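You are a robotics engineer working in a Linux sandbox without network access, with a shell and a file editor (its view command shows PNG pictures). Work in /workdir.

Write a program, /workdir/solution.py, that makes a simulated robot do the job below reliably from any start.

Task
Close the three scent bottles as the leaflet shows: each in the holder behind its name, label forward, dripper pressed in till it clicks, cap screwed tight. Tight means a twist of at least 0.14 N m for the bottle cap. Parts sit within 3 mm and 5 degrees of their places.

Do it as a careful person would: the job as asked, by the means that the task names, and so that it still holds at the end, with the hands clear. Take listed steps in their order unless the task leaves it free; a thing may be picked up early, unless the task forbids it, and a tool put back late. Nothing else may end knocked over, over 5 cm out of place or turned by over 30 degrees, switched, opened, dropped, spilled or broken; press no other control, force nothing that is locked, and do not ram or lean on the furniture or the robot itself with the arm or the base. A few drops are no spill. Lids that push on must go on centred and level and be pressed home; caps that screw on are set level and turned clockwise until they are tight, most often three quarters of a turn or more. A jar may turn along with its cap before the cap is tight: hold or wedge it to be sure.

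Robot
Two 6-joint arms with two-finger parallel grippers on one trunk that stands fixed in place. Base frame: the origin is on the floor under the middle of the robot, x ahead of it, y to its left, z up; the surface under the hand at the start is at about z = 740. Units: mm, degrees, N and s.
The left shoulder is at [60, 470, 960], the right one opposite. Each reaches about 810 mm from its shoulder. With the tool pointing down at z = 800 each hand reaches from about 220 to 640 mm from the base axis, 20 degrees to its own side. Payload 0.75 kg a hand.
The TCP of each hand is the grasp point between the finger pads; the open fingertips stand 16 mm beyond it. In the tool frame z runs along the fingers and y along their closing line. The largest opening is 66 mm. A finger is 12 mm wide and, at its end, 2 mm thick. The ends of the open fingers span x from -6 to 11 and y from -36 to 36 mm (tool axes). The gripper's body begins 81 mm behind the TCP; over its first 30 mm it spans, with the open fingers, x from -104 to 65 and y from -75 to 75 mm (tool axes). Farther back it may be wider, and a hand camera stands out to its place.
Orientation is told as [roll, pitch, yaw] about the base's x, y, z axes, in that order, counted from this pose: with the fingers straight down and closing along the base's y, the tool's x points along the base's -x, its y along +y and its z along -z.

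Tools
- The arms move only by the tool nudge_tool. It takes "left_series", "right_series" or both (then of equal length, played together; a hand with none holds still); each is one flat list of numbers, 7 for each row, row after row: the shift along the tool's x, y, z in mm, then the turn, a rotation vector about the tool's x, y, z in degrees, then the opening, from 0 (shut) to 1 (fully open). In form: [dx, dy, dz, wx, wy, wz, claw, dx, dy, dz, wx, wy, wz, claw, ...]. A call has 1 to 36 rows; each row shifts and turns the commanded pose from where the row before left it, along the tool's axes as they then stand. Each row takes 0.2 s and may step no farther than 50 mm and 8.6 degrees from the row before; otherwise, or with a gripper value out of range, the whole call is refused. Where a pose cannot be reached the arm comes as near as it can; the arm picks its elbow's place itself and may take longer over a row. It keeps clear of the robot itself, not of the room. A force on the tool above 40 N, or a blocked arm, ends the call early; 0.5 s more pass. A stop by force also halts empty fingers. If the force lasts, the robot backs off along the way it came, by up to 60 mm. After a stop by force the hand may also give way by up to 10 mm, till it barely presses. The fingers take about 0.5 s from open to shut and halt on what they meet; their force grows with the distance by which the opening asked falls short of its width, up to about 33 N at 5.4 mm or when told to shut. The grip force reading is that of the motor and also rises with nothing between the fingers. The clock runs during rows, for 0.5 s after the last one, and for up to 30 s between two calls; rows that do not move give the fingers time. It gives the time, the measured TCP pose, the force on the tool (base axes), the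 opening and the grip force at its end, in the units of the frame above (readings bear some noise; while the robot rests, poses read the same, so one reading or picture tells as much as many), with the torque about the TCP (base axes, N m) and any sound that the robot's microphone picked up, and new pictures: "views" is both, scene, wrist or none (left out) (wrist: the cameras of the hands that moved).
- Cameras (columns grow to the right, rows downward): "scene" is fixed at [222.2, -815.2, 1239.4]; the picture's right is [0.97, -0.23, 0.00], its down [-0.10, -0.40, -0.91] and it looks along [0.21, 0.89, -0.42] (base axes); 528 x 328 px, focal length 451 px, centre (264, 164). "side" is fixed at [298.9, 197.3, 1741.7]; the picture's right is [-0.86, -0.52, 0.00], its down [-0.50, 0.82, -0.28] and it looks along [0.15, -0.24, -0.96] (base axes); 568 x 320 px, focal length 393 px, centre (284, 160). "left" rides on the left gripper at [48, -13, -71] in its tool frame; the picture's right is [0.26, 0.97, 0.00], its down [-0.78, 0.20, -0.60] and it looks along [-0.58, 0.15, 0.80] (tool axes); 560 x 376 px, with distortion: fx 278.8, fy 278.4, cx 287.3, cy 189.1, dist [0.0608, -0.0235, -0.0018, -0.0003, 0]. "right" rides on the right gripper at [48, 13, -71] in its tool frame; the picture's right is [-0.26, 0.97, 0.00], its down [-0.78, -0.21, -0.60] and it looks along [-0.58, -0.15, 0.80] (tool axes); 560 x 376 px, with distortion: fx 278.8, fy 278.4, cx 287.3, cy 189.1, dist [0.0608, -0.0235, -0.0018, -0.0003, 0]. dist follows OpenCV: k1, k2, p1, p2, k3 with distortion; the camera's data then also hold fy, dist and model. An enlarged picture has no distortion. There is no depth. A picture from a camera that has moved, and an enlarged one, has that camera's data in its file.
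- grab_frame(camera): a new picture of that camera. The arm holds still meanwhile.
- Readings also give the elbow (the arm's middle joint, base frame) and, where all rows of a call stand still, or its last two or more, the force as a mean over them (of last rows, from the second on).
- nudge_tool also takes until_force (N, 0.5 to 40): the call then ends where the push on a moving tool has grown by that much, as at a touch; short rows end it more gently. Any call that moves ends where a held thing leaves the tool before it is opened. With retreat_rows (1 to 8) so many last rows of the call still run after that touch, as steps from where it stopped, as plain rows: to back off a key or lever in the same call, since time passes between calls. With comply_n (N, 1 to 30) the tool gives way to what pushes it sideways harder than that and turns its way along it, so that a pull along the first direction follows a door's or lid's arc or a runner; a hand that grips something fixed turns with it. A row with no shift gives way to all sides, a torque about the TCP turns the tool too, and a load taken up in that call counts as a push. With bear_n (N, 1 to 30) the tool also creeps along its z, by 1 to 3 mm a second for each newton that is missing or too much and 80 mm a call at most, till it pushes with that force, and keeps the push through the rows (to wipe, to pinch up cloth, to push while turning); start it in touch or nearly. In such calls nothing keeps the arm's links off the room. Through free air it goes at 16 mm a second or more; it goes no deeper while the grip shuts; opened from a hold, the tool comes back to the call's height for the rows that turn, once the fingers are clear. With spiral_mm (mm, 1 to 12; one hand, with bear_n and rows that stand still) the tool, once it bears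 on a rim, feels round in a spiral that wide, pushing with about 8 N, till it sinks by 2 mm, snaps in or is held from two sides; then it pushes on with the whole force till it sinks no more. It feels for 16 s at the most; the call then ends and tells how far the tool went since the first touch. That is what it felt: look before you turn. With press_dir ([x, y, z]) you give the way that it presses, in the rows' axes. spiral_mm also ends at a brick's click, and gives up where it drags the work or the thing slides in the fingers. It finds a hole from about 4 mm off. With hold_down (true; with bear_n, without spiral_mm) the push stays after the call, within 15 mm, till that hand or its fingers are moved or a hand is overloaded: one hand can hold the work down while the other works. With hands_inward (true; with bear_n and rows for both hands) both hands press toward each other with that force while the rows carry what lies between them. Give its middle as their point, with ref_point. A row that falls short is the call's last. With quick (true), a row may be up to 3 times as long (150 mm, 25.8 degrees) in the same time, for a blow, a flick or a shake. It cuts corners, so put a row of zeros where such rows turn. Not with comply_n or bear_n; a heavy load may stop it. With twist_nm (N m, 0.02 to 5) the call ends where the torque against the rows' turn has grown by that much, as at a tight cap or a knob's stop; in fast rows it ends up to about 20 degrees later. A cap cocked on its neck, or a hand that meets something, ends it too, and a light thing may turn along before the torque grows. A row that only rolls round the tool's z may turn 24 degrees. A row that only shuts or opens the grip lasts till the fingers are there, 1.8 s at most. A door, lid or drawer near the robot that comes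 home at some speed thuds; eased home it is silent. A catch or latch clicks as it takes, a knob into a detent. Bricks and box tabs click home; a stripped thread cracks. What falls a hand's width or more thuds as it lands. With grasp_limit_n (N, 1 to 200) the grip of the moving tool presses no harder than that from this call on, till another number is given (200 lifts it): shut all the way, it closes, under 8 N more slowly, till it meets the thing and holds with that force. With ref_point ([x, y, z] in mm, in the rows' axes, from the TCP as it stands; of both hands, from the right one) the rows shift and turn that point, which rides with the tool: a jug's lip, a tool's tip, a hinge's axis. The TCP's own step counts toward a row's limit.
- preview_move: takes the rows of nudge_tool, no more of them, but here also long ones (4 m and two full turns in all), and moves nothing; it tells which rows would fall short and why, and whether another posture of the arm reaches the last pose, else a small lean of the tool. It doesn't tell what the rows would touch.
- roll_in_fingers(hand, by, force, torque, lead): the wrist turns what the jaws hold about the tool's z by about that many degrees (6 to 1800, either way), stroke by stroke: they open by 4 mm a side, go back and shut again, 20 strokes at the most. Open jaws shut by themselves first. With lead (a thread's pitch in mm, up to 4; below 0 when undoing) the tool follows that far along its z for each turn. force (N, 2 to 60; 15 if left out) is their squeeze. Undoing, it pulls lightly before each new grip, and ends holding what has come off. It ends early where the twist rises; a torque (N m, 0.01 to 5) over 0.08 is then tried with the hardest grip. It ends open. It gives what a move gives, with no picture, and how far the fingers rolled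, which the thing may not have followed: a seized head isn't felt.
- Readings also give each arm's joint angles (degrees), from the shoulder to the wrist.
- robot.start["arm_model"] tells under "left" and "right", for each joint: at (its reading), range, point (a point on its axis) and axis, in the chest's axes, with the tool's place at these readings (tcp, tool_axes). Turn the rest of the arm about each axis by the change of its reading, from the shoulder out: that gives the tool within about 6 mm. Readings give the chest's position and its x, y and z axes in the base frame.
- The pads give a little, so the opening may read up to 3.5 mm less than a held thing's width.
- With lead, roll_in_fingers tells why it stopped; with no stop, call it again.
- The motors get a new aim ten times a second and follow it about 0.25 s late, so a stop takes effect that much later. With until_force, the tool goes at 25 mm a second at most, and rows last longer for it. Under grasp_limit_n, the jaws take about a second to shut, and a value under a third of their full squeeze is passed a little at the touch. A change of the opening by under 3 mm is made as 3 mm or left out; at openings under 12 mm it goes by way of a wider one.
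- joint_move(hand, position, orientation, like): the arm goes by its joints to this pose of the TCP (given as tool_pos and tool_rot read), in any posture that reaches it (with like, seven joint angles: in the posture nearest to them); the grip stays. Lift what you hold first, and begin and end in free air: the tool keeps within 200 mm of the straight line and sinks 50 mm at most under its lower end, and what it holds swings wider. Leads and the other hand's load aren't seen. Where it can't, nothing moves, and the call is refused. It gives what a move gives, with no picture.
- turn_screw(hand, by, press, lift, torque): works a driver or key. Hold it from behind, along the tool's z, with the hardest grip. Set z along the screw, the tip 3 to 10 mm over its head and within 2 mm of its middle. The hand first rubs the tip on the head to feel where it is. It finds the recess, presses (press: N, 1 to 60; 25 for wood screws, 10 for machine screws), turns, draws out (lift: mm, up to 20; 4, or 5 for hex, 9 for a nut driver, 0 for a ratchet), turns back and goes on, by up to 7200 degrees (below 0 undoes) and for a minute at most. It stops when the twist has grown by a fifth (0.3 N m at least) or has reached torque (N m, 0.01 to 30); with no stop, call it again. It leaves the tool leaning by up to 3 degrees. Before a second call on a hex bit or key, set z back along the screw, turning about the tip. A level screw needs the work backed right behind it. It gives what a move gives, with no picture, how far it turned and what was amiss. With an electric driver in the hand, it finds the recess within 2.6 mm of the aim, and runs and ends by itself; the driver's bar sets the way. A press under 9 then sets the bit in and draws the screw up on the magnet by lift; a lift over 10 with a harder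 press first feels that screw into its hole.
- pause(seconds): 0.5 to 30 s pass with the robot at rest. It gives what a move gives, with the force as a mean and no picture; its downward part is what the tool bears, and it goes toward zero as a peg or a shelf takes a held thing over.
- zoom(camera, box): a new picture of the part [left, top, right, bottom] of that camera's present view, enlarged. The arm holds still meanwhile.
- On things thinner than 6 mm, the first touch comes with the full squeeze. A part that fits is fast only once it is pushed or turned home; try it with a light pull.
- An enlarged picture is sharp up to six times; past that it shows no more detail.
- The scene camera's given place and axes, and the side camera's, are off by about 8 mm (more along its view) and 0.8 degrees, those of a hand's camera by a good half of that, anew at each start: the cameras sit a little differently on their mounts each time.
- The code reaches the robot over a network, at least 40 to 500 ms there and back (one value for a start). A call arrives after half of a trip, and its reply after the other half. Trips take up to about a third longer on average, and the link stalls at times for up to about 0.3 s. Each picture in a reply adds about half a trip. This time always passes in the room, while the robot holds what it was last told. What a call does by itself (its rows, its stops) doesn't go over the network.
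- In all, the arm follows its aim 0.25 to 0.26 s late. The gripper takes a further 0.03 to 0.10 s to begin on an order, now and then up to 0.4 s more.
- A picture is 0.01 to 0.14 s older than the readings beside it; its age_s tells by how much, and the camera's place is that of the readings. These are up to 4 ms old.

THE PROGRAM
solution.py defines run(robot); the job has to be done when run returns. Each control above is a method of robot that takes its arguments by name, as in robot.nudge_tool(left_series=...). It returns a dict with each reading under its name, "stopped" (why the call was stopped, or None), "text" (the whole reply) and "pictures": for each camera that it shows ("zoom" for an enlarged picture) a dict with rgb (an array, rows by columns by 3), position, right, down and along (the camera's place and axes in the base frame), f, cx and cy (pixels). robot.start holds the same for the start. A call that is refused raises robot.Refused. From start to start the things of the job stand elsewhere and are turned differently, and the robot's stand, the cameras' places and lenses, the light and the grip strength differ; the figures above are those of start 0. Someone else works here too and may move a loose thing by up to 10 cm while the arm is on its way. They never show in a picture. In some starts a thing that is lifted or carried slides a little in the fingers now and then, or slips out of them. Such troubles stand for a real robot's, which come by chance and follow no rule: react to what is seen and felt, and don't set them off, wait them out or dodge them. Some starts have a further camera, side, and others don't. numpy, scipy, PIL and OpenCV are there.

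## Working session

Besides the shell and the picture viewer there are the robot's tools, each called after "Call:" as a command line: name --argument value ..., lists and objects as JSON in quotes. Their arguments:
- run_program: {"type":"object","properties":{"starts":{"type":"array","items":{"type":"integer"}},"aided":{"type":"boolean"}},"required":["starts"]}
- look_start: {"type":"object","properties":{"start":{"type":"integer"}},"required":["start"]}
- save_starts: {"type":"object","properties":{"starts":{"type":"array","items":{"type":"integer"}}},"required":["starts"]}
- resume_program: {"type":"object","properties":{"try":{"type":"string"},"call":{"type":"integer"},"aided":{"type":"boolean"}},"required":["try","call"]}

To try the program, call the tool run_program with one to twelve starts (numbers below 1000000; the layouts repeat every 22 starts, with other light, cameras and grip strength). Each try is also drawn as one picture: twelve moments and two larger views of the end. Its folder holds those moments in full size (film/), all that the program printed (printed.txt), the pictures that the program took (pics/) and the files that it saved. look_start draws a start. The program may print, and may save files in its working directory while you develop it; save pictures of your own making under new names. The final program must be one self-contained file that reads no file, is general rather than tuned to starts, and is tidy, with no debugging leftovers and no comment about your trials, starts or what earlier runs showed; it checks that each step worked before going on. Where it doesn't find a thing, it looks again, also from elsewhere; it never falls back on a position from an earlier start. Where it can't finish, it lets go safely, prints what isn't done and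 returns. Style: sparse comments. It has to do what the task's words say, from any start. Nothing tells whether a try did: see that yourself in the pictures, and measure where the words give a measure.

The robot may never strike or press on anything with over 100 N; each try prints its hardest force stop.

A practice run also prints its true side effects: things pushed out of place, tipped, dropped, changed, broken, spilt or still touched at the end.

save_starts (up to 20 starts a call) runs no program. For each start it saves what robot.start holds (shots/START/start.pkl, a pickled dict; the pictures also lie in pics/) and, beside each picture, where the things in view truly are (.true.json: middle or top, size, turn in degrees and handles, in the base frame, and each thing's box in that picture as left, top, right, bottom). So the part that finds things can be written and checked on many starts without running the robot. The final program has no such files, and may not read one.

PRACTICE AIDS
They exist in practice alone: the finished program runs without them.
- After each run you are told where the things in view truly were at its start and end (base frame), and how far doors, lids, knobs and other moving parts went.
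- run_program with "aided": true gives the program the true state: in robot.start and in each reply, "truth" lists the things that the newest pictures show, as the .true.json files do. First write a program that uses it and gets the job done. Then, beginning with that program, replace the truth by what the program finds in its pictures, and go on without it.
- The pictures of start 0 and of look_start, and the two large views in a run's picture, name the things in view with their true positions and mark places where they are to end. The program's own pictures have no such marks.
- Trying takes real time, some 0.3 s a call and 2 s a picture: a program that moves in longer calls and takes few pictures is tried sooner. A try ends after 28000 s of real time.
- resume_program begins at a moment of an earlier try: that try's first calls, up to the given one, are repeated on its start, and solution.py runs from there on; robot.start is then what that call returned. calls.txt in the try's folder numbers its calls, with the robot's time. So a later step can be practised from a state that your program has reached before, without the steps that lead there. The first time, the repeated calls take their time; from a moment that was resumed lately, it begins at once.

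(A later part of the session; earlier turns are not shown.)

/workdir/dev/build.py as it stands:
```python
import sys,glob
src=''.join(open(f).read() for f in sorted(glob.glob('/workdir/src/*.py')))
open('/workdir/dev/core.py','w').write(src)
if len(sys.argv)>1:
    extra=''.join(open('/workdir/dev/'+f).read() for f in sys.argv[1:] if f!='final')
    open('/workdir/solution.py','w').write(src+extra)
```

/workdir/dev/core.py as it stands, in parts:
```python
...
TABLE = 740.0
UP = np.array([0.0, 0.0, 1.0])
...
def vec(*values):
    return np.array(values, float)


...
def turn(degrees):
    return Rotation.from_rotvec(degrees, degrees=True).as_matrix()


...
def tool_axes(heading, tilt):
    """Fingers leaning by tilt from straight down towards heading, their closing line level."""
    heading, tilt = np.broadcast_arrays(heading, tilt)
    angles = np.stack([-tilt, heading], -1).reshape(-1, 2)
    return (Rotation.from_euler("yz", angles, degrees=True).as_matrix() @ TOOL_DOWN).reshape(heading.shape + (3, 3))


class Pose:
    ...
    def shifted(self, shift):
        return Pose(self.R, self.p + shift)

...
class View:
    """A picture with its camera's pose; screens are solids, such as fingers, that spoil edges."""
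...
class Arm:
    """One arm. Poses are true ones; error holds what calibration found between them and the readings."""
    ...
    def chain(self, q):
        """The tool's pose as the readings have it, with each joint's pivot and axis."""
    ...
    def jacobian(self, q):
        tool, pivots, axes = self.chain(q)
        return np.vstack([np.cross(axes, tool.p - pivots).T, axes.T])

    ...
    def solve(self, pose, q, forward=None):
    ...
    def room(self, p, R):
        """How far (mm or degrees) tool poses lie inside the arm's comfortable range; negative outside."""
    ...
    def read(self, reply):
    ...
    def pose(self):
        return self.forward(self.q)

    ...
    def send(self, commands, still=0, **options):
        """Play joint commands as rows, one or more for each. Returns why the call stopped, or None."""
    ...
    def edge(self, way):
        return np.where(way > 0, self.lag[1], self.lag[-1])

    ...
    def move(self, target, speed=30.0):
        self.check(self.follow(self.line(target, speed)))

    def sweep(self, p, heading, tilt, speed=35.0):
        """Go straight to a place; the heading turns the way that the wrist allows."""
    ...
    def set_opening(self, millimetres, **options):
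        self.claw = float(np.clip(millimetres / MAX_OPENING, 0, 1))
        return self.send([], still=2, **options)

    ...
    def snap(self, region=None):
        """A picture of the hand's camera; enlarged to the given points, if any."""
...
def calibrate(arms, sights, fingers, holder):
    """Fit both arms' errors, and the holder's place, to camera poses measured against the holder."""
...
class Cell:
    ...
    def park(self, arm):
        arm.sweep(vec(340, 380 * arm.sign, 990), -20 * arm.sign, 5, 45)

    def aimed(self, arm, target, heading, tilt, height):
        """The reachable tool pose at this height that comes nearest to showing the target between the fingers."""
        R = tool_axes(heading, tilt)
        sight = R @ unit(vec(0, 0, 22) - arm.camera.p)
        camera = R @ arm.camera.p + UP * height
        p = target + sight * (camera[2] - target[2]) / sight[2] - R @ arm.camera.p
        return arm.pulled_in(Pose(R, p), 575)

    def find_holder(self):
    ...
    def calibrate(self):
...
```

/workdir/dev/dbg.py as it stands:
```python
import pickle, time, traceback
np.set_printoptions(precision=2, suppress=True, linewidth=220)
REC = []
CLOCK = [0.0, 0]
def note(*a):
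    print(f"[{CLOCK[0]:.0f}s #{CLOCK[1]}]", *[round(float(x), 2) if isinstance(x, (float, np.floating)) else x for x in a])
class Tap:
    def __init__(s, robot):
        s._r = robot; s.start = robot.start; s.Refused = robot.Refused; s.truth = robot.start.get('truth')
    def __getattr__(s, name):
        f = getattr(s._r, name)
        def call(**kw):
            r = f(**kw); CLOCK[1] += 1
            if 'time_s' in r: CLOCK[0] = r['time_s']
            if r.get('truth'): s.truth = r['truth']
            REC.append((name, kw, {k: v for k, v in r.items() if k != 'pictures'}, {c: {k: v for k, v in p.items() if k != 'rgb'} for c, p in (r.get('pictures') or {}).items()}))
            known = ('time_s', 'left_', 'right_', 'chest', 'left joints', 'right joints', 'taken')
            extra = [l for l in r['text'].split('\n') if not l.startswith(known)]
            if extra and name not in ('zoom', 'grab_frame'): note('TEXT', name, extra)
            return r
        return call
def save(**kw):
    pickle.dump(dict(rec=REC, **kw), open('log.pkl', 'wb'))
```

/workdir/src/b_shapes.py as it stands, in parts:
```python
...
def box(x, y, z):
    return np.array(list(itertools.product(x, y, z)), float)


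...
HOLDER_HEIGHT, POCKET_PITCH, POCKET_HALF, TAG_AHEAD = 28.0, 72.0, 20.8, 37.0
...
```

```bash
cd /workdir && sed -n '/^def run/,$p' runs/005_start0/solution.py; cut -c1-150 runs/005_start0/printed.txt | head -120
```

```text
def run(robot):
    np.set_printoptions(precision=2,suppress=True,linewidth=200)
    L,Rr=A(robot,'left'),A(robot,'right')
    Rr.go([330,-380,1000],ori(0,0))
    k=Kin(robot.start,'left');D={}
    L.go([450,120,900],ori(-43,30))
    def test(name,n,dz,**kw):
        o=[]
        for i in range(n):
            r=L.go(L.p+[0,0,dz if i<n/2 else -dz],**kw);q=k.ik(L.p,L.R,k.at)
            o.append(np.r_[q-k.ik(*rd(r,'left'),q),rd(r,'left')[0]-L.p])
        D[name]=np.array(o)
    for i in range(8): L.go(L.p+[0,0,(-1)**i*(8-i)*2])
    test('zero',10,0);test('0.01',12,-.01);test('0.1',12,-.1);test('0.4',16,-.4);test('1',16,-1)
    test('1slow',12,-1,v=.2);test('1until',12,-1,until_force=35);test('1hold',12,-1,hold=4);test('1quick',12,-1,quick=True)
    for a,p in((L,[400,250,900]),(Rr,[400,-200,900])):
        a.go(p,ori(0,0))
        for c in (1,.8,.6,.45,.3,.15,1):
            a.go(a.p,claw=c,hold=4);a.snap('f');a.snap('fz',[130,40,450,255])
    Rr.go([400,-230,920],ori(104,0))
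    robot.zoom(camera='scene',box=[190,20,350,200])
    Rr.go([400,-230,920],ori(14,0))
    robot.zoom(camera='scene',box=[190,20,350,200])
    L.go([400,180,960],ori(-45,20));L.go([400,100,960],ori(-85,45))
    Rr.go([400,-130,930],ori(0,0),claw=.45);L.snap('other')
    Rr.go([400,-130,930],ori(90,0));L.snap('other')
    pickle.dump((LOG,D),open('log.pkl','wb'))
right t 2.2 cmd [ 330. -380. 1000.] err [ 0.3  1.1 -0.8] [-0.   0.9  0.1] F [9.1, 2.6, 3.3] [-0.15, 0.26, 0.02] op 66.0 0.1 
left t 4.7 cmd [450. 120. 900.] err [-0.8 -0.9 10.3] [-0.6 -0.3 -0.2] F [1.1, -3.0, 4.3] [0.16, 0.16, -0.01] op 66.0 0.1 
left t 5.5 cmd [450. 120. 916.] err [-4.1  1.5 -8.9] [ 0.4  1.  -0.2] F [-5.2, 5.0, -4.2] [-0.19, -0.2, 0.01] op 66.0 0.1 
left t 6.4 cmd [450. 120. 902.] err [-0.3 -1.5  8. ] [-0.6 -0.1 -0.2] F [1.8, -2.6, 3.9] [0.26, 0.22, -0.08] op 66.0 0.0 
left t 7.3 cmd [450. 120. 914.] err [-3.5  1.  -6.3] [ 0.2  0.9 -0.2] F [-4.4, 4.2, -3.5] [-0.19, -0.17, 0.01] op 66.0 0.2 
left t 8.2 cmd [450. 120. 904.] err [-0.8 -1.1  5.6] [-0.5  0.  -0.1] F [2.9, -3.6, 2.8] [0.19, 0.23, -0.03] op 66.0 0.1 
left t 9.0 cmd [450. 120. 912.] err [-2.8  0.6 -3.9] [ 0.   0.7 -0.1] F [-4.0, 3.6, -2.6] [-0.19, -0.18, 0.03] op 66.0 0.0 
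left t 9.9 cmd [450. 120. 906.] err [-1.7 -0.4  2.8] [-0.2  0.4 -0.1] F [-1.7, 0.0, 2.2] [0.22, 0.21, 0.02] op 66.0 0.0 
left t 10.8 cmd [450. 120. 910.] err [-2.  -0.1 -1.5] [-0.2  0.4 -0.1] F [-3.7, 2.7, -1.1] [-0.19, -0.16, 0.04] op 66.0 0.1 
left t 11.6 cmd [450. 120. 908.] err [-2.   0.   0.5] [-0.1  0.5 -0.1] F [-2.6, 1.4, 0.5] [0.09, 0.18, 0.01] op 66.0 0.1 
left t 12.4 cmd [450. 120. 908.] err [-2.   0.   0.5] [-0.1  0.5 -0.1] F [-3.3, 1.6, 0.9] [0.12, 0.14, 0.03] op 66.0 0.0 
left t 13.3 cmd [450. 120. 908.] err [-1.9 -0.1  0.6] [-0.2  0.4 -0.1] F [-2.1, 2.6, 0.8] [0.11, 0.14, 0.0] op 66.0 0.0 
left t 14.2 cmd [450. 120. 908.] err [-1.8 -0.1  0.6] [-0.2  0.4 -0.1] F [-1.8, 1.3, 0.7] [0.08, 0.12, 0.0] op 66.0 0.2 
left t 15.1 cmd [450. 120. 908.] err [-1.7 -0.1  0.6] [-0.2  0.4 -0.1] F [-2.2, 0.8, 0.7] [0.1, 0.1, -0.01] op 66.0 0.1 
left t 15.9 cmd [450. 120. 908.] err [-1.6 -0.1  0.6] [-0.2  0.4 -0.1] F [-1.7, 1.8, 1.9] [0.08, 0.13, -0.01] op 66.0 0.0 
left t 16.8 cmd [450. 120. 908.] err [-1.6 -0.1  0.6] [-0.2  0.4 -0.1] F [-2.0, 0.9, 1.0] [0.06, 0.1, 0.0] op 66.0 0.1 
left t 17.7 cmd [450. 120. 908.] err [-1.5 -0.1  0.6] [-0.2  0.4 -0.1] F [-2.6, 1.1, 0.8] [0.1, 0.1, -0.03] op 66.0 0.0 
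left t 18.6 cmd [450. 120. 908.] err [-1.5 -0.1  0.6] [-0.2  0.4 -0.1] F [-1.6, 0.0, 0.2] [0.1, 0.08, 0.02] op 66.0 0.1 
left t 19.4 cmd [450. 120. 908.] err [-1.4 -0.1  0.6] [-0.2  0.4 -0.1] F [-2.5, 1.1, 0.3] [0.07, 0.07, -0.03] op 66.0 0.0 
left t 20.3 cmd [450. 120. 908.] err [-1.4 -0.1  0.6] [-0.2  0.4 -0.1] F [-0.8, 0.2, 0.5] [0.13, 0.05, 0.0] op 66.0 0.1 
left t 21.2 cmd [450. 120. 908.] err [-1.3 -0.1  0.6] [-0.2  0.4 -0.1] F [-1.3, 1.0, 0.4] [0.05, 0.07, 0.0] op 66.0 0.0 
left t 22.1 cmd [450. 120. 908.] err [-1.3 -0.1  0.6] [-0.2  0.4 -0.1] F [-1.5, 0.6, 0.7] [0.04, 0.06, 0.01] op 66.0 0.0 
left t 22.9 cmd [450. 120. 908.] err [-1.3 -0.1  0.6] [-0.2  0.4 -0.1] F [-0.8, 1.5, 0.2] [0.06, 0.06, -0.03] op 66.0 0.1 
left t 23.8 cmd [450. 120. 908.] err [-1.2 -0.1  0.6] [-0.2  0.4 -0.1] F [-1.4, 0.9, 0.5] [0.05, 0.06, 0.01] op 66.0 0.0 
left t 24.6 cmd [450. 120. 908.] err [-1.2 -0.1  0.6] [-0.2  0.4 -0.1] F [-2.1, 0.8, 1.0] [0.05, 0.03, -0.02] op 66.0 0.0 
left t 25.5 cmd [450.  120.  907.9] err [-1.2 -0.1  0.7] [-0.2  0.4 -0.1] F [-1.3, 0.6, 0.4] [0.06, 0.05, -0.03] op 66.0 0.1 
left t 26.4 cmd [450. 120. 908.] err [-1.1  0.   0.5] [-0.2  0.4 -0.1] F [-0.4, 0.6, 0.5] [0.06, 0.05, 0.04] op 66.0 0.0 
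left t 27.2 cmd [450. 120. 908.] err [-1.1  0.   0.4] [-0.2  0.4 -0.1] F [-0.4, 0.3, -0.1] [0.05, 0.07, -0.03] op 66.0 0.0 
left t 28.1 cmd [450. 120. 908.] err [-1.1  0.   0.4] [-0.2  0.4 -0.1] F [-0.4, 1.1, 0.5] [0.04, 0.02, -0.01] op 66.0 0.1 
left t 29.0 cmd [450. 120. 908.] err [-1.1  0.   0.4] [-0.2  0.4 -0.1] F [-1.2, 0.8, 0.8] [0.04, 0.02, -0.02] op 66.0 0.1 
left t 29.8 cmd [450. 120. 908.] err [-1.1  0.   0.4] [-0.2  0.4 -0.1] F [-0.9, 0.2, 0.7] [0.01, 0.06, -0.02] op 66.0 0.1 
left t 30.7 cmd [450. 120. 908.] err [-1.   0.   0.4] [-0.2  0.4 -0.1] F [-0.2, 1.0, -0.1] [0.01, 0.04, 0.02] op 66.0 0.2 
left t 31.6 cmd [450.  120.  907.9] err [-1.   0.   0.4] [-0.2  0.4 -0.1] F [-1.6, 1.2, 0.1] [0.04, 0.03, 0.0] op 66.0 0.0 
left t 32.6 cmd [450.  120.  907.8] err [-1.   0.   0.5] [-0.2  0.4 -0.1] F [-1.6, 1.1, 1.4] [0.1, 0.18, -0.01] op 66.0 0.1 
left t 33.4 cmd [450.  120.  907.7] err [-1.  -0.1  0.6] [-0.2  0.4 -0.1] F [-1.0, 2.3, 1.4] [0.11, 0.18, -0.02] op 66.0 0.0 
left t 34.3 cmd [450.  120.  907.6] err [-1.  -0.1  0.7] [-0.2  0.4 -0.1] F [-1.1, 1.9, 0.4] [0.05, 0.16, -0.01] op 66.0 0.0 
left t 35.2 cmd [450.  120.  907.5] err [-0.9 -0.2  0.8] [-0.2  0.4 -0.1] F [-1.1, 1.9, 1.0] [0.05, 0.15, 0.01] op 66.0 0.0 
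left t 36.0 cmd [450.  120.  907.4] err [-0.6 -0.4  1. ] [-0.3  0.2 -0.1] F [3.5, -2.4, 2.9] [0.21, 0.21, -0.01] op 66.0 0.2 
left t 36.9 cmd [450.  120.  907.5] err [-0.7 -0.4  0.8] [-0.3  0.3 -0.2] F [0.9, 0.0, 1.5] [0.01, 0.04, 0.03] op 66.0 0.1 
left t 37.8 cmd [450.  120.  907.6] err [-0.7 -0.3  0.6] [-0.3  0.3 -0.2] F [1.0, -0.6, 1.1] [0.03, 0.05, 0.0] op 66.0 0.1 
left t 38.7 cmd [450.  120.  907.7] err [-0.8 -0.3  0.4] [-0.3  0.3 -0.2] F [0.7, -0.7, 1.3] [0.01, 0.05, -0.02] op 66.0 0.1 
left t 39.6 cmd [450.  120.  907.8] err [-0.8 -0.3  0.2] [-0.3  0.2 -0.1] F [-0.7, 1.1, -0.5] [-0.14, -0.06, -0.01] op 66.0 0.1 
left t 40.4 cmd [450.  120.  907.9] err [-0.8 -0.3  0.1] [-0.2  0.3 -0.1] F [-1.0, 1.9, -0.2] [-0.11, -0.06, -0.04] op 66.0 0.0 
left t 41.3 cmd [450. 120. 908.] err [-0.9 -0.3  0. ] [-0.2  0.3 -0.1] F [-0.8, 1.1, -0.2] [-0.11, -0.05, 0.0] op 66.0 0.0 
left t 42.1 cmd [450.  120.  907.6] err [-0.9 -0.4  0.4] [-0.2  0.3 -0.1] F [-1.6, 0.3, 0.3] [-0.08, -0.08, 0.04] op 66.0 0.1 
left t 43.0 cmd [450.  120.  907.2] err [-0.7 -0.3  1. ] [-0.2  0.3 -0.1] F [1.3, -1.0, 2.4] [0.13, 0.1, 0.01] op 66.0 0.1 
left t 43.9 cmd [450.  120.  906.8] err [-0.7 -0.2  1.3] [-0.2  0.3 -0.1] F [2.1, -2.2, 1.7] [0.12, 0.11, 0.0] op 66.0 0.0 
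left t 44.8 cmd [450.  120.  906.4] err [-0.8 -0.1  1.5] [-0.2  0.3 -0.1] F [2.3, -1.9, 2.6] [0.13, 0.21, 0.0] op 66.0 0.1 
left t 45.6 cmd [450. 120. 906.] err [-0.9 -0.1  1.8] [-0.2  0.3 -0.1] F [1.4, -1.5, 1.8] [0.15, 0.12, -0.04] op 66.0 0.1 
left t 46.5 cmd [450.  120.  905.6] err [-1.  0.  2.] [-0.2  0.3 -0.1] F [1.9, -3.2, 2.3] [0.2, 0.22, -0.02] op 66.0 0.0 
left t 47.4 cmd [450.  120.  905.2] err [-1.1  0.1  2.2] [-0.1  0.4 -0.1] F [2.9, -2.2, 2.6] [0.18, 0.22, -0.05] op 66.0 0.0 
left t 48.3 cmd [450.  120.  904.8] err [-1.2  0.1  2.5] [-0.1  0.4 -0.1] F [2.3, -0.5, 2.3] [0.17, 0.28, -0.02] op 66.0 0.0 
left t 49.2 cmd [450.  120.  905.2] err [-1.3  0.1  2. ] [-0.1  0.4 -0.1] F [1.4, -1.2, 2.5] [0.16, 0.23, 0.0] op 66.0 0.0 
left t 50.0 cmd [450.  120.  905.6] err [-1.3  0.1  1.5] [-0.1  0.4 -0.1] F [0.9, -1.1, 2.0] [0.17, 0.24, 0.01] op 66.0 0.1 
left t 50.9 cmd [450. 120. 906.] err [-1.5  0.   0.9] [-0.1  0.4 -0.1] F [1.2, -1.0, 1.6] [0.12, 0.16, -0.02] op 66.0 0.0 
left t 51.8 cmd [450.  120.  906.4] err [-1.5 -0.1  0.5] [-0.1  0.4 -0.2] F [-1.6, 1.9, 0.2] [0.01, 0.03, -0.01] op 66.0 0.1 
left t 52.6 cmd [450.  120.  906.8] err [-1.5 -0.1  0.1] [-0.1  0.4 -0.2] F [-1.4, 1.7, 0.6] [0.01, 0.07, -0.01] op 66.0 0.1 
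left t 53.5 cmd [450.  120.  907.2] err [-1.5 -0.2 -0.3] [-0.1  0.4 -0.2] F [-2.5, 3.0, 0.3] [-0.13, -0.09, 0.01] op 66.0 0.0 
left t 54.3 cmd [450.  120.  907.6] err [-1.4 -0.2 -0.6] [-0.1  0.4 -0.2] F [-1.0, 1.2, -0.4] [-0.07, -0.13, 0.0] op 66.0 0.1 
left t 55.2 cmd [450. 120. 908.] err [-1.4 -0.2 -1. ] [-0.1  0.4 -0.2] F [-1.7, 1.4, -1.0] [-0.06, -0.1, -0.02] op 66.0 0.0 
left t 56.0 cmd [450. 120. 907.] err [-1.4 -0.2  0. ] [-0.1  0.4 -0.2] F [-0.5, 1.5, -0.4] [-0.05, -0.07, -0.05] op 66.0 0.1 
left t 56.9 cmd [450. 120. 906.] err [-1.3 -0.2  1. ] [-0.1  0.4 -0.1] F [-0.4, -0.1, 0.4] [0.06, 0.05, 0.0] op 66.0 0.1 
left t 57.7 cmd [450. 120. 905.] err [-1.1 -0.3  2.1] [-0.2  0.3 -0.1] F [0.2, 1.1, 2.3] [0.18, 0.2, -0.04] op 66.0 0.1 
left t 58.6 cmd [450. 120. 904.] err [-0.9 -0.6  3.2] [-0.3  0.2 -0.1] F [1.6, -1.2, 3.4] [0.15, 0.19, 0.0] op 66.0 0.0 
left t 59.5 cmd [450. 120. 903.] err [-0.6 -0.8  4.2] [-0.4  0.1 -0.1] F [1.7, -0.7, 2.9] [0.19, 0.26, -0.04] op 66.0 0.1 
left t 60.4 cmd [450. 120. 902.] err [-0.7 -0.8  5. ] [-0.4  0.1 -0.1] F [0.8, -0.9, 3.5] [0.22, 0.22, -0.03] op 66.0 0.1 
left t 61.2 cmd [450. 120. 901.] err [ 0.  -1.7  6.6] [-0.6 -0.1 -0.1] F [2.7, -2.6, 4.6] [0.19, 0.2, -0.03] op 66.0 0.1 
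left t 62.1 cmd [450. 120. 900.] err [ 0.1 -1.7  7.4] [-0.7 -0.2 -0.1] F [2.1, -1.8, 5.0] [0.19, 0.2, -0.02] op 66.0 0.0 
left t 62.9 cmd [450. 120. 901.] err [ 0.  -1.6  6.1] [-0.7 -0.2 -0.1] F [-1.6, 1.1, 2.1] [0.06, -0.02, 0.02] op 66.0 0.1 
left t 63.8 cmd [450. 120. 902.] err [ 0.  -1.4  4.8] [-0.6 -0.1 -0.1] F [-1.8, 1.9, 2.6] [0.02, -0.02, 0.0] op 66.0 0.0 
left t 64.7 cmd [450. 120. 903.] err [-0.1 -1.3  3.6] [-0.6 -0.1 -0.1] F [-0.5, 1.0, 1.7] [-0.18, -0.07, 0.06] op 66.0 0.1 
left t 65.5 cmd [450. 120. 904.] err [-0.3 -1.1  2.3] [-0.5 -0.1 -0.1] F [-0.7, 1.5, 1.0] [-0.2, -0.17, 0.05] op 66.0 0.0 
left t 66.4 cmd [450. 120. 905.] err [-0.6 -0.8  0.9] [-0.4  0.1 -0.1] F [-3.5, 3.0, -0.3] [-0.19, -0.19, 0.03] op 66.0 0.0 
left t 67.2 cmd [450. 120. 906.] err [-1.1 -0.4 -0.5] [-0.3  0.2 -0.1] F [-4.3, 3.7, -1.1] [-0.18, -0.2, 0.01] op 66.0 0.0 
left t 68.1 cmd [450. 120. 907.] err [-1.4 -0.3 -1.4] [-0.2  0.3 -0.1] F [-2.3, 1.4, -0.7] [-0.16, -0.21, 0.01] op 66.0 0.0 
left t 69.0 cmd [450. 120. 908.] err [-1.7  0.  -2.6] [-0.1  0.5 -0.1] F [-2.9, 1.6, -1.4] [-0.19, -0.22, 0.01] op 66.0 0.0 
left t 70.6 cmd [450. 120. 907.] err [-1.8  0.3 -1.7] [ 0.   0.5 -0.1] F [-2.6, 2.7, -1.4] [0.01, -0.01, 0.01] op 66.0 0.1 
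left t 72.3 cmd [450. 120. 906.] err [-1.5  0.  -0.4] [-0.   0.5 -0.1] F [0.9, -0.4, 1.7] [0.12, 0.26, 0.0] op 66.0 0.1 
left t 74.0 cmd [450. 120. 905.] err [-1.5 -0.1  0.5] [-0.   0.5 -0.1] F [-0.9, -0.1, 0.5] [0.15, 0.17, -0.01] op 66.0 0.2 
left t 75.7 cmd [450. 120. 904.] err [-1.3 -0.2  1.6] [-0.1  0.4 -0.1] F [0.3, 0.5, 1.0] [0.17, 0.25, -0.02] op 66.0 0.0 
left t 77.3 cmd [450. 120. 903.] err [-0.6 -0.8  2.9] [-0.3  0.2 -0.1] F [-0.6, 0.2, 2.6] [0.19, 0.18, 0.01] op 66.0 0.0 
left t 79.0 cmd [450. 120. 902.] err [-0.4 -0.9  3.8] [-0.3  0.2 -0.1] F [-2.0, 1.7, 3.0] [0.14, 0.23, -0.01] op 66.0 0.1 
left t 80.7 cmd [450. 120. 903.] err [-0.4 -0.9  2.6] [-0.3  0.2 -0.1] F [0.7, 0.1, 1.8] [0.12, 0.14, -0.03] op 66.0 0.1 
left t 82.4 cmd [450. 120. 904.] err [-0.6 -0.8  1.3] [-0.3  0.2 -0.1] F [0.7, 1.0, 1.4] [0.04, 0.06, -0.04] op 66.0 0.1 
left t 84.1 cmd [450. 120. 905.] err [-0.7 -0.8  0.1] [-0.3  0.2 -0.1] F [-1.4, -0.1, -0.2] [-0.2, -0.19, 0.01] op 66.0 0.1 
left t 85.7 cmd [450. 120. 906.] err [-1.3 -0.4 -1.4] [-0.1  0.4 -0.1] F [-3.0, 2.6, -1.5] [-0.17, -0.18, 0.01] op 66.0 0.1 
left t 87.4 cmd [450. 120. 907.] err [-1.8  0.1 -2.6] [ 0.   0.5 -0.2] F [-3.2, 3.2, -2.3] [-0.16, -0.19, 0.0] op 66.0 0.0 
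left t 89.0 cmd [450. 120. 908.] err [-1.9  0.1 -3.5] [ 0.1  0.6 -0.2] F [-4.7, 4.5, -2.0] [-0.16, -0.21, -0.01] op 66.0 0.0 
left t 89.9 cmd [450. 120. 907.] err [-1.8  0.  -2.4] [ 0.1  0.6 -0.2] F [0.7, 0.4, 0.3] [0.0, 0.05, 0.0] op 66.0 0.0 
left t 90.8 cmd [450. 120. 906.] err [-1.8 -0.1 -1.3] [ 0.1  0.6 -0.2] F [-2.1, 2.5, -0.2] [0.09, 0.11, -0.03] op 66.0 0.0 
left t 91.6 cmd [450. 120. 905.] err [-1.6 -0.1 -0.2] [ 0.1  0.6 -0.2] F [-1.3, 2.3, 1.2] [0.22, 0.18, -0.04] op 66.0 0.1 
left t 92.5 cmd [450. 120. 904.] err [-0.9 -0.6  1.2] [-0.1  0.4 -0.2] F [0.6, -0.4, 1.4] [0.19, 0.21, -0.02] op 66.0 0.1 
left t 93.3 cmd [450. 120. 903.] err [-0.4 -1.1  2.5] [-0.3  0.2 -0.2] F [2.9, -2.8, 2.7] [0.2, 0.19, -0.06] op 66.0 0.0 
left t 94.2 cmd [450. 120. 902.] err [-0.4 -1.   3.6] [-0.3  0.2 -0.2] F [2.0, -1.5, 2.6] [0.22, 0.17, -0.02] op 66.0 0.1 
left t 95.1 cmd [450. 120. 903.] err [-0.4 -1.   2.4] [-0.3  0.2 -0.2] F [4.0, -3.5, 3.1] [0.2, 0.24, 0.0] op 66.0 0.1 
left t 96.0 cmd [450. 120. 904.] err [-0.5 -0.9  1.2] [-0.3  0.2 -0.2] F [3.8, -2.9, 3.1] [0.1, 0.11, 0.01] op 66.0 0.1 
left t 96.8 cmd [450. 120. 905.] err [-0.7 -1.1  0. ] [-0.3  0.2 -0.2] F [2.2, -1.1, 1.3] [-0.12, -0.13, 0.05] op 66.0 0.1 
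left t 97.7 cmd [450. 120. 906.] err [-0.8 -1.  -1.2] [-0.3  0.2 -0.2] F [2.1, -1.0, 0.0] [-0.09, -0.14, -0.05] op 66.0 0.1 
left t 98.6 cmd [450. 120. 907.] err [-1.3 -0.2 -2.7] [-0.1  0.4 -0.2] F [-0.5, 1.5, -0.9] [-0.16, -0.23, 0.02] op 66.0 0.0 
left t 99.4 cmd [450. 120. 908.] err [-1.8  0.1 -4. ] [ 0.   0.5 -0.2] F [-0.1, 0.6, -1.5] [-0.12, -0.22, -0.03] op 66.0 0.0 
left t 101.1 cmd [450. 120. 907.] err [-1.7  0.1 -2.7] [ 0.   0.5 -0.2] F [-1.0, 2.0, -1.5] [-0.06, -0.07, -0.01] op 66.0 0.0 
left t 102.8 cmd [450. 120. 906.] err [-1.6  0.1 -1.7] [ 0.   0.5 -0.2] F [1.5, -1.8, 1.4] [0.15, 0.11, -0.02] op 66.0 0.1 
left t 104.4 cmd [450. 120. 905.] err [-1.6  0.1 -0.7] [ 0.   0.5 -0.2] F [1.2, -0.7, 1.1] [0.2, 0.23, 0.01] op 66.0 0.0 
left t 106.1 cmd [450. 120. 904.] err [-1.3 -0.2  0.4] [-0.   0.5 -0.2] F [0.8, -0.3, 1.1] [0.16, 0.2, 0.0] op 66.0 0.1 
left t 107.7 cmd [450. 120. 903.] err [-1.2 -0.4  1.4] [-0.1  0.4 -0.2] F [-0.3, 0.9, 1.7] [0.21, 0.23, -0.04] op 66.0 0.1 
left t 109.4 cmd [450. 120. 902.] err [-1.1 -0.8  2.5] [-0.3  0.2 -0.2] F [3.2, -4.3, 2.6] [0.22, 0.24, -0.02] op 66.0 0.0 
left t 111.0 cmd [450. 120. 903.] err [-1.2 -0.7  1.2] [-0.3  0.2 -0.2] F [1.0, -1.0, 1.1] [0.02, -0.01, -0.02] op 66.0 0.0 
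left t 112.7 cmd [450. 120. 904.] err [-1.3 -0.6  0.1] [-0.3  0.2 -0.2] F [0.5, -0.5, 0.6] [-0.12, -0.09, -0.03] op 66.0 0.1 
left t 114.4 cmd [450. 120. 905.] err [-1.4 -0.5 -1. ] [-0.3  0.2 -0.2] F [-0.5, -0.1, -0.2] [-0.14, -0.14, -0.01] op 66.0 0.2 
left t 116.1 cmd [450. 120. 906.] err [-2.  -0.3 -2.6] [ 0.   0.5 -0.2] F [-2.7, 3.6, -2.4] [-0.19, -0.17, -0.01] op 66.0 0.1 
left t 117.7 cmd [450. 120. 907.] err [-2.1 -0.2 -3.5] [ 0.   0.5 -0.2] F [-1.6, 1.2, -2.9] [-0.2, -0.2, -0.02] op 66.0 0.1 
left t 119.5 cmd [450. 120. 908.] err [-2.5  0.  -4.5] [ 0.2  0.7 -0.2] F [-1.7, 2.3, -2.5] [-0.13, -0.13, -0.02] op 66.0 0.0 
left t 120.3 cmd [450. 120. 907.] err [-2.4 -0.1 -3.3] [ 0.2  0.7 -0.2] F [-1.4, 2.0, -1.1] [-0.01, -0.02, 0.0] op 66.0 0.0 
left t 121.2 cmd [450. 120. 906.] err [-2.3 -0.1 -2.2] [ 0.2  0.7 -0.2] F [-0.2, 1.2, 0.6] [0.2, 0.24, 0.01] op 66.0 0.1 
left t 122.0 cmd [450. 120. 905.] err [-2.2 -0.2 -1.1] [ 0.1  0.6 -0.2] F [-0.5, 0.3, 1.3] [0.22, 0.23, 0.01] op 66.0 0.1 
left t 122.9 cmd [450. 120. 904.] err [-1.5 -0.6  0.4] [-0.1  0.4 -0.1] F [0.3, -1.4, 2.0] [0.25, 0.22, -0.01] op 66.0 0.0 
left t 123.8 cmd [450. 120. 903.] err [-1.3 -0.7  1.5] [-0.2  0.3 -0.1] F [1.5, -1.0, 2.1] [0.24, 0.21, -0.01] op 66.0 0.2 
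left t 124.7 cmd [450. 120. 902.] err [-1.  -0.9  2.6] [-0.3  0.2 -0.1] F [0.2, -0.6, 3.4] [0.22, 0.22, -0.03] op 66.0 0.0 
left t 125.5 cmd [450. 120. 903.] err [-1.  -0.9  1.5] [-0.3  0.2 -0.1] F [-2.6, 1.2, 0.0] [0.05, -0.01, -0.02] op 66.0 0.1 
left t 126.4 cmd [450. 120. 904.] err [-1.  -0.9  0.5] [-0.3  0.2 -0.1] F [-3.6, 1.9, -0.5] [-0.1, -0.13, -0.01] op 66.0 0.0 
```

```bash
cd /workdir && python3 dev/build.py && cat > dev/an6.py <<'E'
import sys,pickle,numpy as np
sys.path.insert(0,'/workdir/dev')
from core import *
np.set_printoptions(precision=2,suppress=True,linewidth=220)
L=pickle.load(open('runs/006_start0/log.pkl','rb'))
class R: pass
r=R(); r.start=pickle.load(open('shots/0/start.pkl','rb'))
arms={s:Arm(r,s) for s in('left','right')}
n=0
for name,kw,rep,pics in L['rec']:
    n+=1
    if name!='nudge_tool': continue
    for s,a in arms.items():
        if s+'_series' in kw:
            for row in np.array(kw[s+'_series']).reshape(-1,7):
                a.aim=Pose(a.aim.R@turn(row[3:6]),a.aim.p+a.aim.R@row[:3])
            q0,c0=a.q,a.command
            a.read(rep); a.command=a.solve(a.aim,a.q,lambda q:a.chain(q)[0])
            J=a.jacobian(a.q); tool,piv,ax=a.chain(a.q)
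            tau=np.array([ax[j]@(a.torque+(np.cross((piv[4]-piv[j])/1000,a.force) if j<3 else 0)) for j in range(6)])
            if 53<n<100: print(n,'dc',a.command-c0,'dq',a.q-q0,'lag',a.command-a.q,'tau',tau)
E
python3 dev/an6.py
```

```text
54 dc [ 11.59  -0.35  13.42  -4.41 -45.73  72.79] dq [ 11.59   0.08  12.18  -4.45 -44.96  72.4 ] lag [ 0.26  0.27  0.31 -0.44 -0.27  0.2 ] tau [-0.14 -1.3  -1.06  0.04  0.3   0.03]
55 dc [ 0.03 -2.03 -0.12 -0.07  0.95 -0.09] dq [ 0.18 -0.02  0.1  -0.72  0.5   0.54] lag [ 0.11 -1.74  0.08  0.21  0.18 -0.43] tau [-0.14  2.06 -0.26  0.01 -0.29 -0.01]
56 dc [-0.56 -0.08 -1.02  0.39 -0.86 -0.22] dq [-0.26 -0.04 -0.57  0.63 -0.14 -0.68] lag [-0.19 -1.79 -0.37 -0.02 -0.54  0.03] tau [ 0.26  2.54  1.3  -0.06  0.3  -0.02]
57 dc [ 0.5  -0.08  1.15 -0.   -0.06  0.  ] dq [ 0.21 -0.04  0.59 -0.05 -0.39  0.42] lag [ 0.1  -1.82  0.19  0.03 -0.21 -0.39] tau [-0.55  2.97 -0.61 -0.    0.29 -0.  ]
58 dc [-0.43 -0.08 -0.91 -0.02  0.79  0.08] dq [-0.18 -0.04 -0.31  0.28  0.59 -0.38] lag [-0.15 -1.86 -0.41 -0.27 -0.01  0.07] tau [ 0.65  2.41  1.3  -0.05 -0.31 -0.02]
59 dc [ 0.4  -0.08  0.85 -0.09 -0.66  0.  ] dq [ 0.11 -0.03 -0.02 -0.3  -0.07  0.22] lag [ 0.15 -1.92  0.46 -0.06 -0.59 -0.15] tau [ 0.07  2.25  0.57  0.07 -0.11  0.05]
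60 dc [-0.06 -0.08  0.08  0.03 -0.12  0.15] dq [ 0.02 -0.01 -0.05 -0.13  0.04  0.1 ] lag [ 0.07 -1.99  0.59  0.09 -0.76 -0.1 ] tau [-0.52  2.48  0.69  0.05 -0.25  0.04]
61 dc [-0.    0.    0.32  0.07 -0.4  -0.11] dq [ 0.01 -0.02  0.77  0.14 -0.95 -0.08] lag [ 0.06 -1.97  0.14  0.02 -0.21 -0.13] tau [ 0.06  3.04 -0.71 -0.02  0.27 -0.02]
62 dc [ 0.    0.01 -0.68 -0.01 -0.    0.09] dq [ 0.01 -0.02 -0.22 -0.02  0.13  0.03] lag [ 0.05 -1.95 -0.33  0.03 -0.34 -0.06] tau [ 0.38  2.43  1.36 -0.02 -0.3  -0.01]
63 dc [ 0.    0.78  1.01 -0.02 -0.46 -0.2 ] dq [ 0.02 -0.04  0.26  0.01 -0.31 -0.02] lag [ 0.03 -1.13  0.41 -0.   -0.49 -0.25] tau [ 0.23  1.37 -0.8   0.06  0.35  0.05]
64 dc [-0.27  2.    0.29 -0.   -0.37 -0.1 ] dq [-0.13  0.01  0.84  0.14 -0.82 -0.5 ] lag [-0.11  0.86 -0.14 -0.14 -0.04  0.15] tau [ 0.12 -1.48 -1.   -0.05  0.33 -0.02]
65 dc [ 0.35  0.17 -0.54  0.1   0.27  0.3 ] dq [ 0.1   0.39  0.05 -0.18 -0.07  0.46] lag [ 0.14  0.64 -0.73  0.14  0.3  -0.01] tau [ 0.08 -2.13  0.64  0.05 -0.02  0.02]
66 dc [-0.05 -2.66  0.14  0.01 -0.7  -0.2 ] dq [ 0.   -0.04 -0.12  0.11 -0.46 -0.04] lag [ 0.08 -1.98 -0.47  0.03  0.06 -0.16] tau [ 0.36  3.13 -0.02  0.02  0.27  0.01]
67 dc [ 0.02  3.47  2.09  0.13 -2.13 -0.25] dq [-0.03  0.88  1.33  0.01 -1.58 -0.36] lag [ 0.12  0.6   0.29  0.16 -0.49 -0.05] tau [-0.35 -1.43 -0.88  0.02  0.34  0.02]
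68 dc [ 0.05  0.92  1.36  0.14 -2.35 -0.18] dq [ 0.05  0.95  1.23  0.09 -2.19 -0.07] lag [ 0.12  0.57  0.42  0.21 -0.65 -0.16] tau [-0.15 -1.82 -1.17  0.01  0.35 -0.01]
69 dc [  7.82   0.37  -9.52 -33.6   15.1   56.72] dq [  7.74   0.72  -9.17 -33.08  14.78  56.25] lag [ 0.2   0.22  0.07 -0.31 -0.34  0.3 ] tau [-0.45 -1.73  1.11  0.06 -0.28  0.01]
70 dc [ 0.02 -2.69  0.76 -0.1  -0.64  0.09] dq [ 0.03 -0.01  0.23 -0.24 -0.52  0.23] lag [ 0.19 -2.46  0.6  -0.17 -0.46  0.16] tau [ 0.05  3.11 -0.69  0.04  0.31  0.04]
71 dc [ 0.01 -0.08  0.16  0.07  0.2  -0.06] dq [ 0.03 -0.32  0.53 -0.1  -0.19  0.16] lag [ 0.18 -2.22  0.23 -0.   -0.07 -0.06] tau [-0.49  2.87 -0.61  0.05  0.29  0.05]
72 dc [-0.07 -0.08 -0.7   0.12  0.23  0.02] dq [ 0.05 -0.15 -0.3   0.46  0.39 -0.24] lag [ 0.06 -2.15 -0.16 -0.35 -0.23  0.19] tau [ 0.26  3.23  0.85 -0.05  0.12 -0.03]
73 dc [-0.26 -0.01  0.59 -0.19 -0.45 -0.09] dq [-0.09 -0.06  0.15 -0.21 -0.38  0.06] lag [-0.12 -2.11  0.28 -0.33 -0.31  0.04] tau [-0.24  3.19 -0.59  0.09  0.32  0.03]
74 dc [ 0.33  2.86 -0.55 -0.08  0.33 -0.  ] dq [-0.01  0.27  0.05 -0.25 -0.    0.27] lag [ 0.23  0.48 -0.32 -0.17  0.02 -0.23] tau [-0.17 -1.48  0.99 -0.06 -0.25 -0.04]
75 dc [ 0.08 -2.84 -0.08  0.11  0.08 -0.11] dq [ 0.03  0.07 -0.41  0.09  0.2  -0.4 ] lag [ 0.29 -2.44  0.01 -0.15 -0.1   0.06] tau [-0.1   2.92  1.02 -0.03 -0.14 -0.01]
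76 dc [ 0.01 -0.01  0.85 -0.19 -0.63  0.45] dq [ 0.05 -0.2   0.49 -0.22 -0.45  0.34] lag [ 0.25 -2.24  0.38 -0.11 -0.28  0.17] tau [ 0.05  3.02 -0.79  0.08  0.29  0.05]
77 dc [-0.1   2.88  0.28  0.02 -0.23  0.2 ] dq [ 0.03  0.23  0.3   0.1  -0.14  0.34] lag [ 0.13  0.41  0.36 -0.2  -0.37  0.03] tau [-0.4  -1.32  0.18 -0.08 -0.04 -0.03]
78 dc [-0.31 -2.75  0.25 -0.22 -0.3   0.  ] dq [-0.11  0.03  0.31 -0.05 -0.4  -0.01] lag [-0.07 -2.36  0.3  -0.37 -0.27  0.04] tau [ 0.06  3.39 -0.53  0.1   0.31  0.05]
79 dc [ 0.4   0.    0.21 -0.23 -0.24  0.34] dq [ 0.12 -0.15  0.26 -0.38 -0.23  0.34] lag [ 0.21 -2.21  0.24 -0.23 -0.28  0.04] tau [-0.59  3.21 -0.69  0.06  0.3   0.03]
80 dc [-0.37  2.89  0.2  -0.1  -0.26 -0.  ] dq [-0.03  0.06  0.17 -0.13 -0.16  0.22] lag [-0.13  0.62  0.27 -0.2  -0.38 -0.18] tau [ 0.23 -1.72 -1.04  0.08  0.34  0.04]
81 dc [-0.01  0.14  0.22  0.07 -0.32  0.18] dq [-0.01  0.12  0.45 -0.19 -0.57  0.26] lag [-0.13  0.64  0.04  0.05 -0.13 -0.26] tau [ 0.41 -1.48 -1.01  0.08  0.29  0.05]
82 dc [-0.01  0.76  1.47 -1.14 -1.86  1.76] dq [-0.04  1.04  1.25 -0.93 -1.51  1.59] lag [-0.1   0.37  0.26 -0.16 -0.48 -0.1 ] tau [-0.15 -1.77  0.07  0.09  0.12  0.07]
83 dc [ 0.25  0.85  1.4  -1.03 -1.96  1.51] dq [ 0.    1.16  0.31 -0.64 -1.26  0.97] lag [ 0.15  0.05  1.35 -0.54 -1.18  0.44] tau [-0.15 -1.47 -1.06  0.06  0.31  0.02]
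84 dc [-11.62  -4.5    1.93  52.5   -4.02 -87.39] dq [-11.28  -5.26   4.38  52.    -5.73 -86.92] lag [-0.19  0.81 -1.1  -0.05  0.54 -0.03] tau [ 0.69 -2.33  0.79 -0.04 -0.27 -0.06]
85 dc [ 0.07  0.   -0.    0.04  0.    0.02] dq [ 0.01  0.01 -0.14 -0.1   0.19  0.11] lag [-0.12  0.79 -0.96  0.09  0.35 -0.12] tau [ 0.6  -1.38  1.31 -0.04 -0.29 -0.03]
86 dc [ 0.01  0.08 -0.41  0.08  0.21  0.11] dq [-0.05  0.16 -0.49  0.08  0.3  -0.01] lag [-0.06  0.71 -0.87  0.09  0.26  0.  ] tau [ 0.18 -1.82  1.06  0.06 -0.31  0.04]
87 dc [ 0.35  0.02 -0.16  0.06  0.06 -0.  ] dq [ 0.04  0.06 -0.19  0.02  0.04  0.12] lag [ 0.25  0.67 -0.84  0.13  0.28 -0.12] tau [ 0.02 -2.38  0.18  0.01 -0.16  0.  ]
88 dc [-0.1  -2.95 -0.06  0.08  0.04 -0.14] dq [ 0.02 -0.59 -0.1   0.44  0.02 -0.35] lag [ 0.12 -1.69 -0.8  -0.24  0.3   0.09] tau [-0.81  3.11 -0.26  0.05  0.36  0.02]
89 dc [ 0.    2.94  0.33 -0.34 -0.1   0.  ] dq [ 0.02  0.55  0.01 -0.5  -0.01  0.14] lag [ 0.11  0.7  -0.48 -0.07  0.2  -0.04] tau [ 0.3  -1.94 -0.02  0.03 -0.12  0.01]
90 dc [-0.33 -0.29 -0.34  0.16  0.18  0.07] dq [-0.24  0.09 -0.46  0.07  0.59 -0.13] lag [ 0.02  0.33 -0.36  0.03 -0.21  0.15] tau [ 0.88 -1.15  1.39 -0.06 -0.27 -0.04]
91 dc [ 0.44  0.39  1.65  0.15 -1.28 -0.05] dq [ 0.21  0.39  0.39  0.08 -0.67  0.39] lag [ 0.26  0.33  0.9   0.1  -0.82 -0.28] tau [-0.56 -1.8  -1.15  0.06  0.32  0.02]
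92 dc [-0.11 -2.56  0.33  0.17 -0.37 -0.26] dq [ 0.03  0.03  0.89  0.22 -0.8  -0.44] lag [ 0.12 -2.26  0.33  0.05 -0.39 -0.1 ] tau [ 0.11  2.96  0.1   0.01 -0.18 -0.  ]
93 dc [-0.    0.02 -1.15  0.11  0.52 -0.22] dq [ 0.03 -0.17 -0.05  0.11 -0.04 -0.03] lag [ 0.09 -2.07 -0.77  0.05  0.17 -0.3 ] tau [ 0.29  3.19  1.55 -0.03  0.13 -0.05]
94 dc [-0.22  2.67  0.36  0.11 -0.91 -0.23] dq [-0.03 -0.04  0.01  0.57 -0.43 -0.73] lag [-0.1   0.63 -0.41 -0.41 -0.31  0.2 ] tau [ 0.31 -1.45 -0.42 -0.05  0.32 -0.04]
95 dc [ 0.04  0.19  1.16 -0.08  0.05 -0.09] dq [-0.01  0.07  0.83 -0.16 -0.33 -0.22] lag [-0.05  0.75 -0.09 -0.33  0.07  0.32] tau [-0.2  -1.26 -0.9   0.06 -0.12  0.04]
96 dc [ 0.    0.19 -1.04  0.18  0.    0.08] dq [ 0.01  0.12 -0.15 -0.21  0.03  0.57] lag [-0.06  0.83 -0.97  0.07  0.04 -0.16] tau [ 0.8  -2.01  0.93  0.02 -0.19  0.01]
97 dc [ 0.01  0.97  2.22  0.83 -2.56 -1.3 ] dq [-0.04  1.27  1.08  0.67 -2.33 -0.97] lag [-0.01  0.53  0.18  0.23 -0.19 -0.49] tau [-0.18 -1.74 -1.11 -0.08  0.32 -0.07]
98 dc [ 0.23  0.92  1.1   1.09 -1.89 -1.43] dq [ 0.05  1.02  0.78  0.84 -1.56 -1.45] lag [ 0.17  0.43  0.5   0.48 -0.52 -0.47] tau [-0.34 -1.01 -0.78 -0.09  0.32 -0.05]
99 dc [-21.28 -59.05  51.85 -21.52  34.15  31.78] dq [-21.22 -58.    52.74 -20.41  32.79  31.  ] lag [ 0.12 -0.63 -0.38 -0.63  0.84  0.31] tau [ 0.36  1.76 -1.11  0.03 -0.28 -0.01]
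```

```bash
cd /workdir
cat >> dev/dbg.py <<'E'
def dump(v, tag=''):
    return dict(tag=tag, side=v.arm.side, q=v.q, opening=v.opening, R=v.pose.R, p=v.pose.p, screens=v.screens,
                pic=dict(rgb=v.rgb, f=v.focal[0], fy=v.focal[1], cx=v.centre[0], cy=v.centre[1], dist=v.dist))
def undump(d):
    v = View(d['pic'], Pose(d['R'], d['p']), screens=d['screens']); v.tag, v.side, v.q, v.opening = d['tag'], d['side'], d['q'], d['opening']
    return v
def things(robot, name):
    out = {}
    for p in robot.start['truth'] if isinstance(robot.start['truth'], list) else []:
        if name in p['name']: out[tuple(p['centre'])] = p
    return list(out.values())
E
cat > dev/t2.py <<'E'
def run(robot):
    robot=Tap(robot);c=Cell(robot);V=[];T=[]
    try:
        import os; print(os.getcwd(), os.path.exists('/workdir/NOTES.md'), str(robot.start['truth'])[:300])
        c.find_holder();c.calibrate()
        V+=[dump(v,'calib') for v in c.views]
        L,R=c.arms
        def looks(arm,target,size,poses,tag):
            for h,th,z in poses:
                P=c.aimed(arm,target,h,th,z)
                if arm.room(P.p,P.R)<0: note('skip',tag,h,th,z);continue
                up=arm.pose.p.copy()
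                arm.sweep(P.p,h,th)
                V.append(dump(arm.snap(box(*[(-s,s) for s in size])+target),tag))
        H=c.holder.pose
        looks(R,H(vec(-20,-72,20)),(50,50,20),((60,40,850),(20,45,840),(45,20,860),(90,40,850)),'holder')
        looks(R,vec(388,-213,755),(22,22,22),((90,30,830),(60,45,810),(0,40,810),(-30,30,820),(30,5,830)),'cap')
        R.sweep(vec(350,-100,900),40,20)
        looks(R,vec(405,-26,752),(18,18,18),((90,35,800),(50,45,790),(10,40,795),(40,5,810)),'drip')
        R.sweep(vec(350,-100,900),40,20)
        R.set_opening(0)
        for name,p in(('table',vec(450,-130,TABLE)),('holder',H(vec(-37,-72,HOLDER_HEIGHT)))):
            A=tool_axes(40,20);tip=vec(3.5,0,16)
            P=Pose(A,p-A@tip)
            R.sweep(P.p+UP*80,40,20);R.move(P.shifted(UP*20),10)
            for dz in list(range(18,-30,-2))+list(range(-30,20,4)):
                q=R.solve(P.shifted(UP*dz),R.q)
                st=R.send([q+R.edge(vec(0,1,1,0,-1,0))*vec(0,1,1,0,1,0)],still=3)
                T.append((name,dz,R.command,R.q,R.force,R.torque,R.pose(tip),R.pose.R))
                note(name,dz,R.pose(tip),R.command-R.q,R.force,R.torque,st or '')
                if st: break
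            R.move(P.shifted(UP*100))
        R.set_opening(66)
        c.park(R);L.sweep(vec(340,200,960),-30,20)
        looks(L,vec(351,125,790),(35,35,55),((-100,30,880),(-70,45,870),(-30,40,870),(0,30,880),(-40,5,900)),'bottle')
        L.sweep(vec(340,200,960),-30,20)
        looks(L,vec(539,193,790),(35,35,55),((-60,45,870),(-20,50,860),(10,45,870)),'bottle2')
        c.park(L)
    except Exception: traceback.print_exc(file=__import__('sys').stdout)
    save(views=V,T=T,err=[a.error for a in c.arms],holder=(c.holder.pose.R,c.holder.pose.p))
E
python3 dev/build.py dbg.py t2.py
```

```text
(no output)
```

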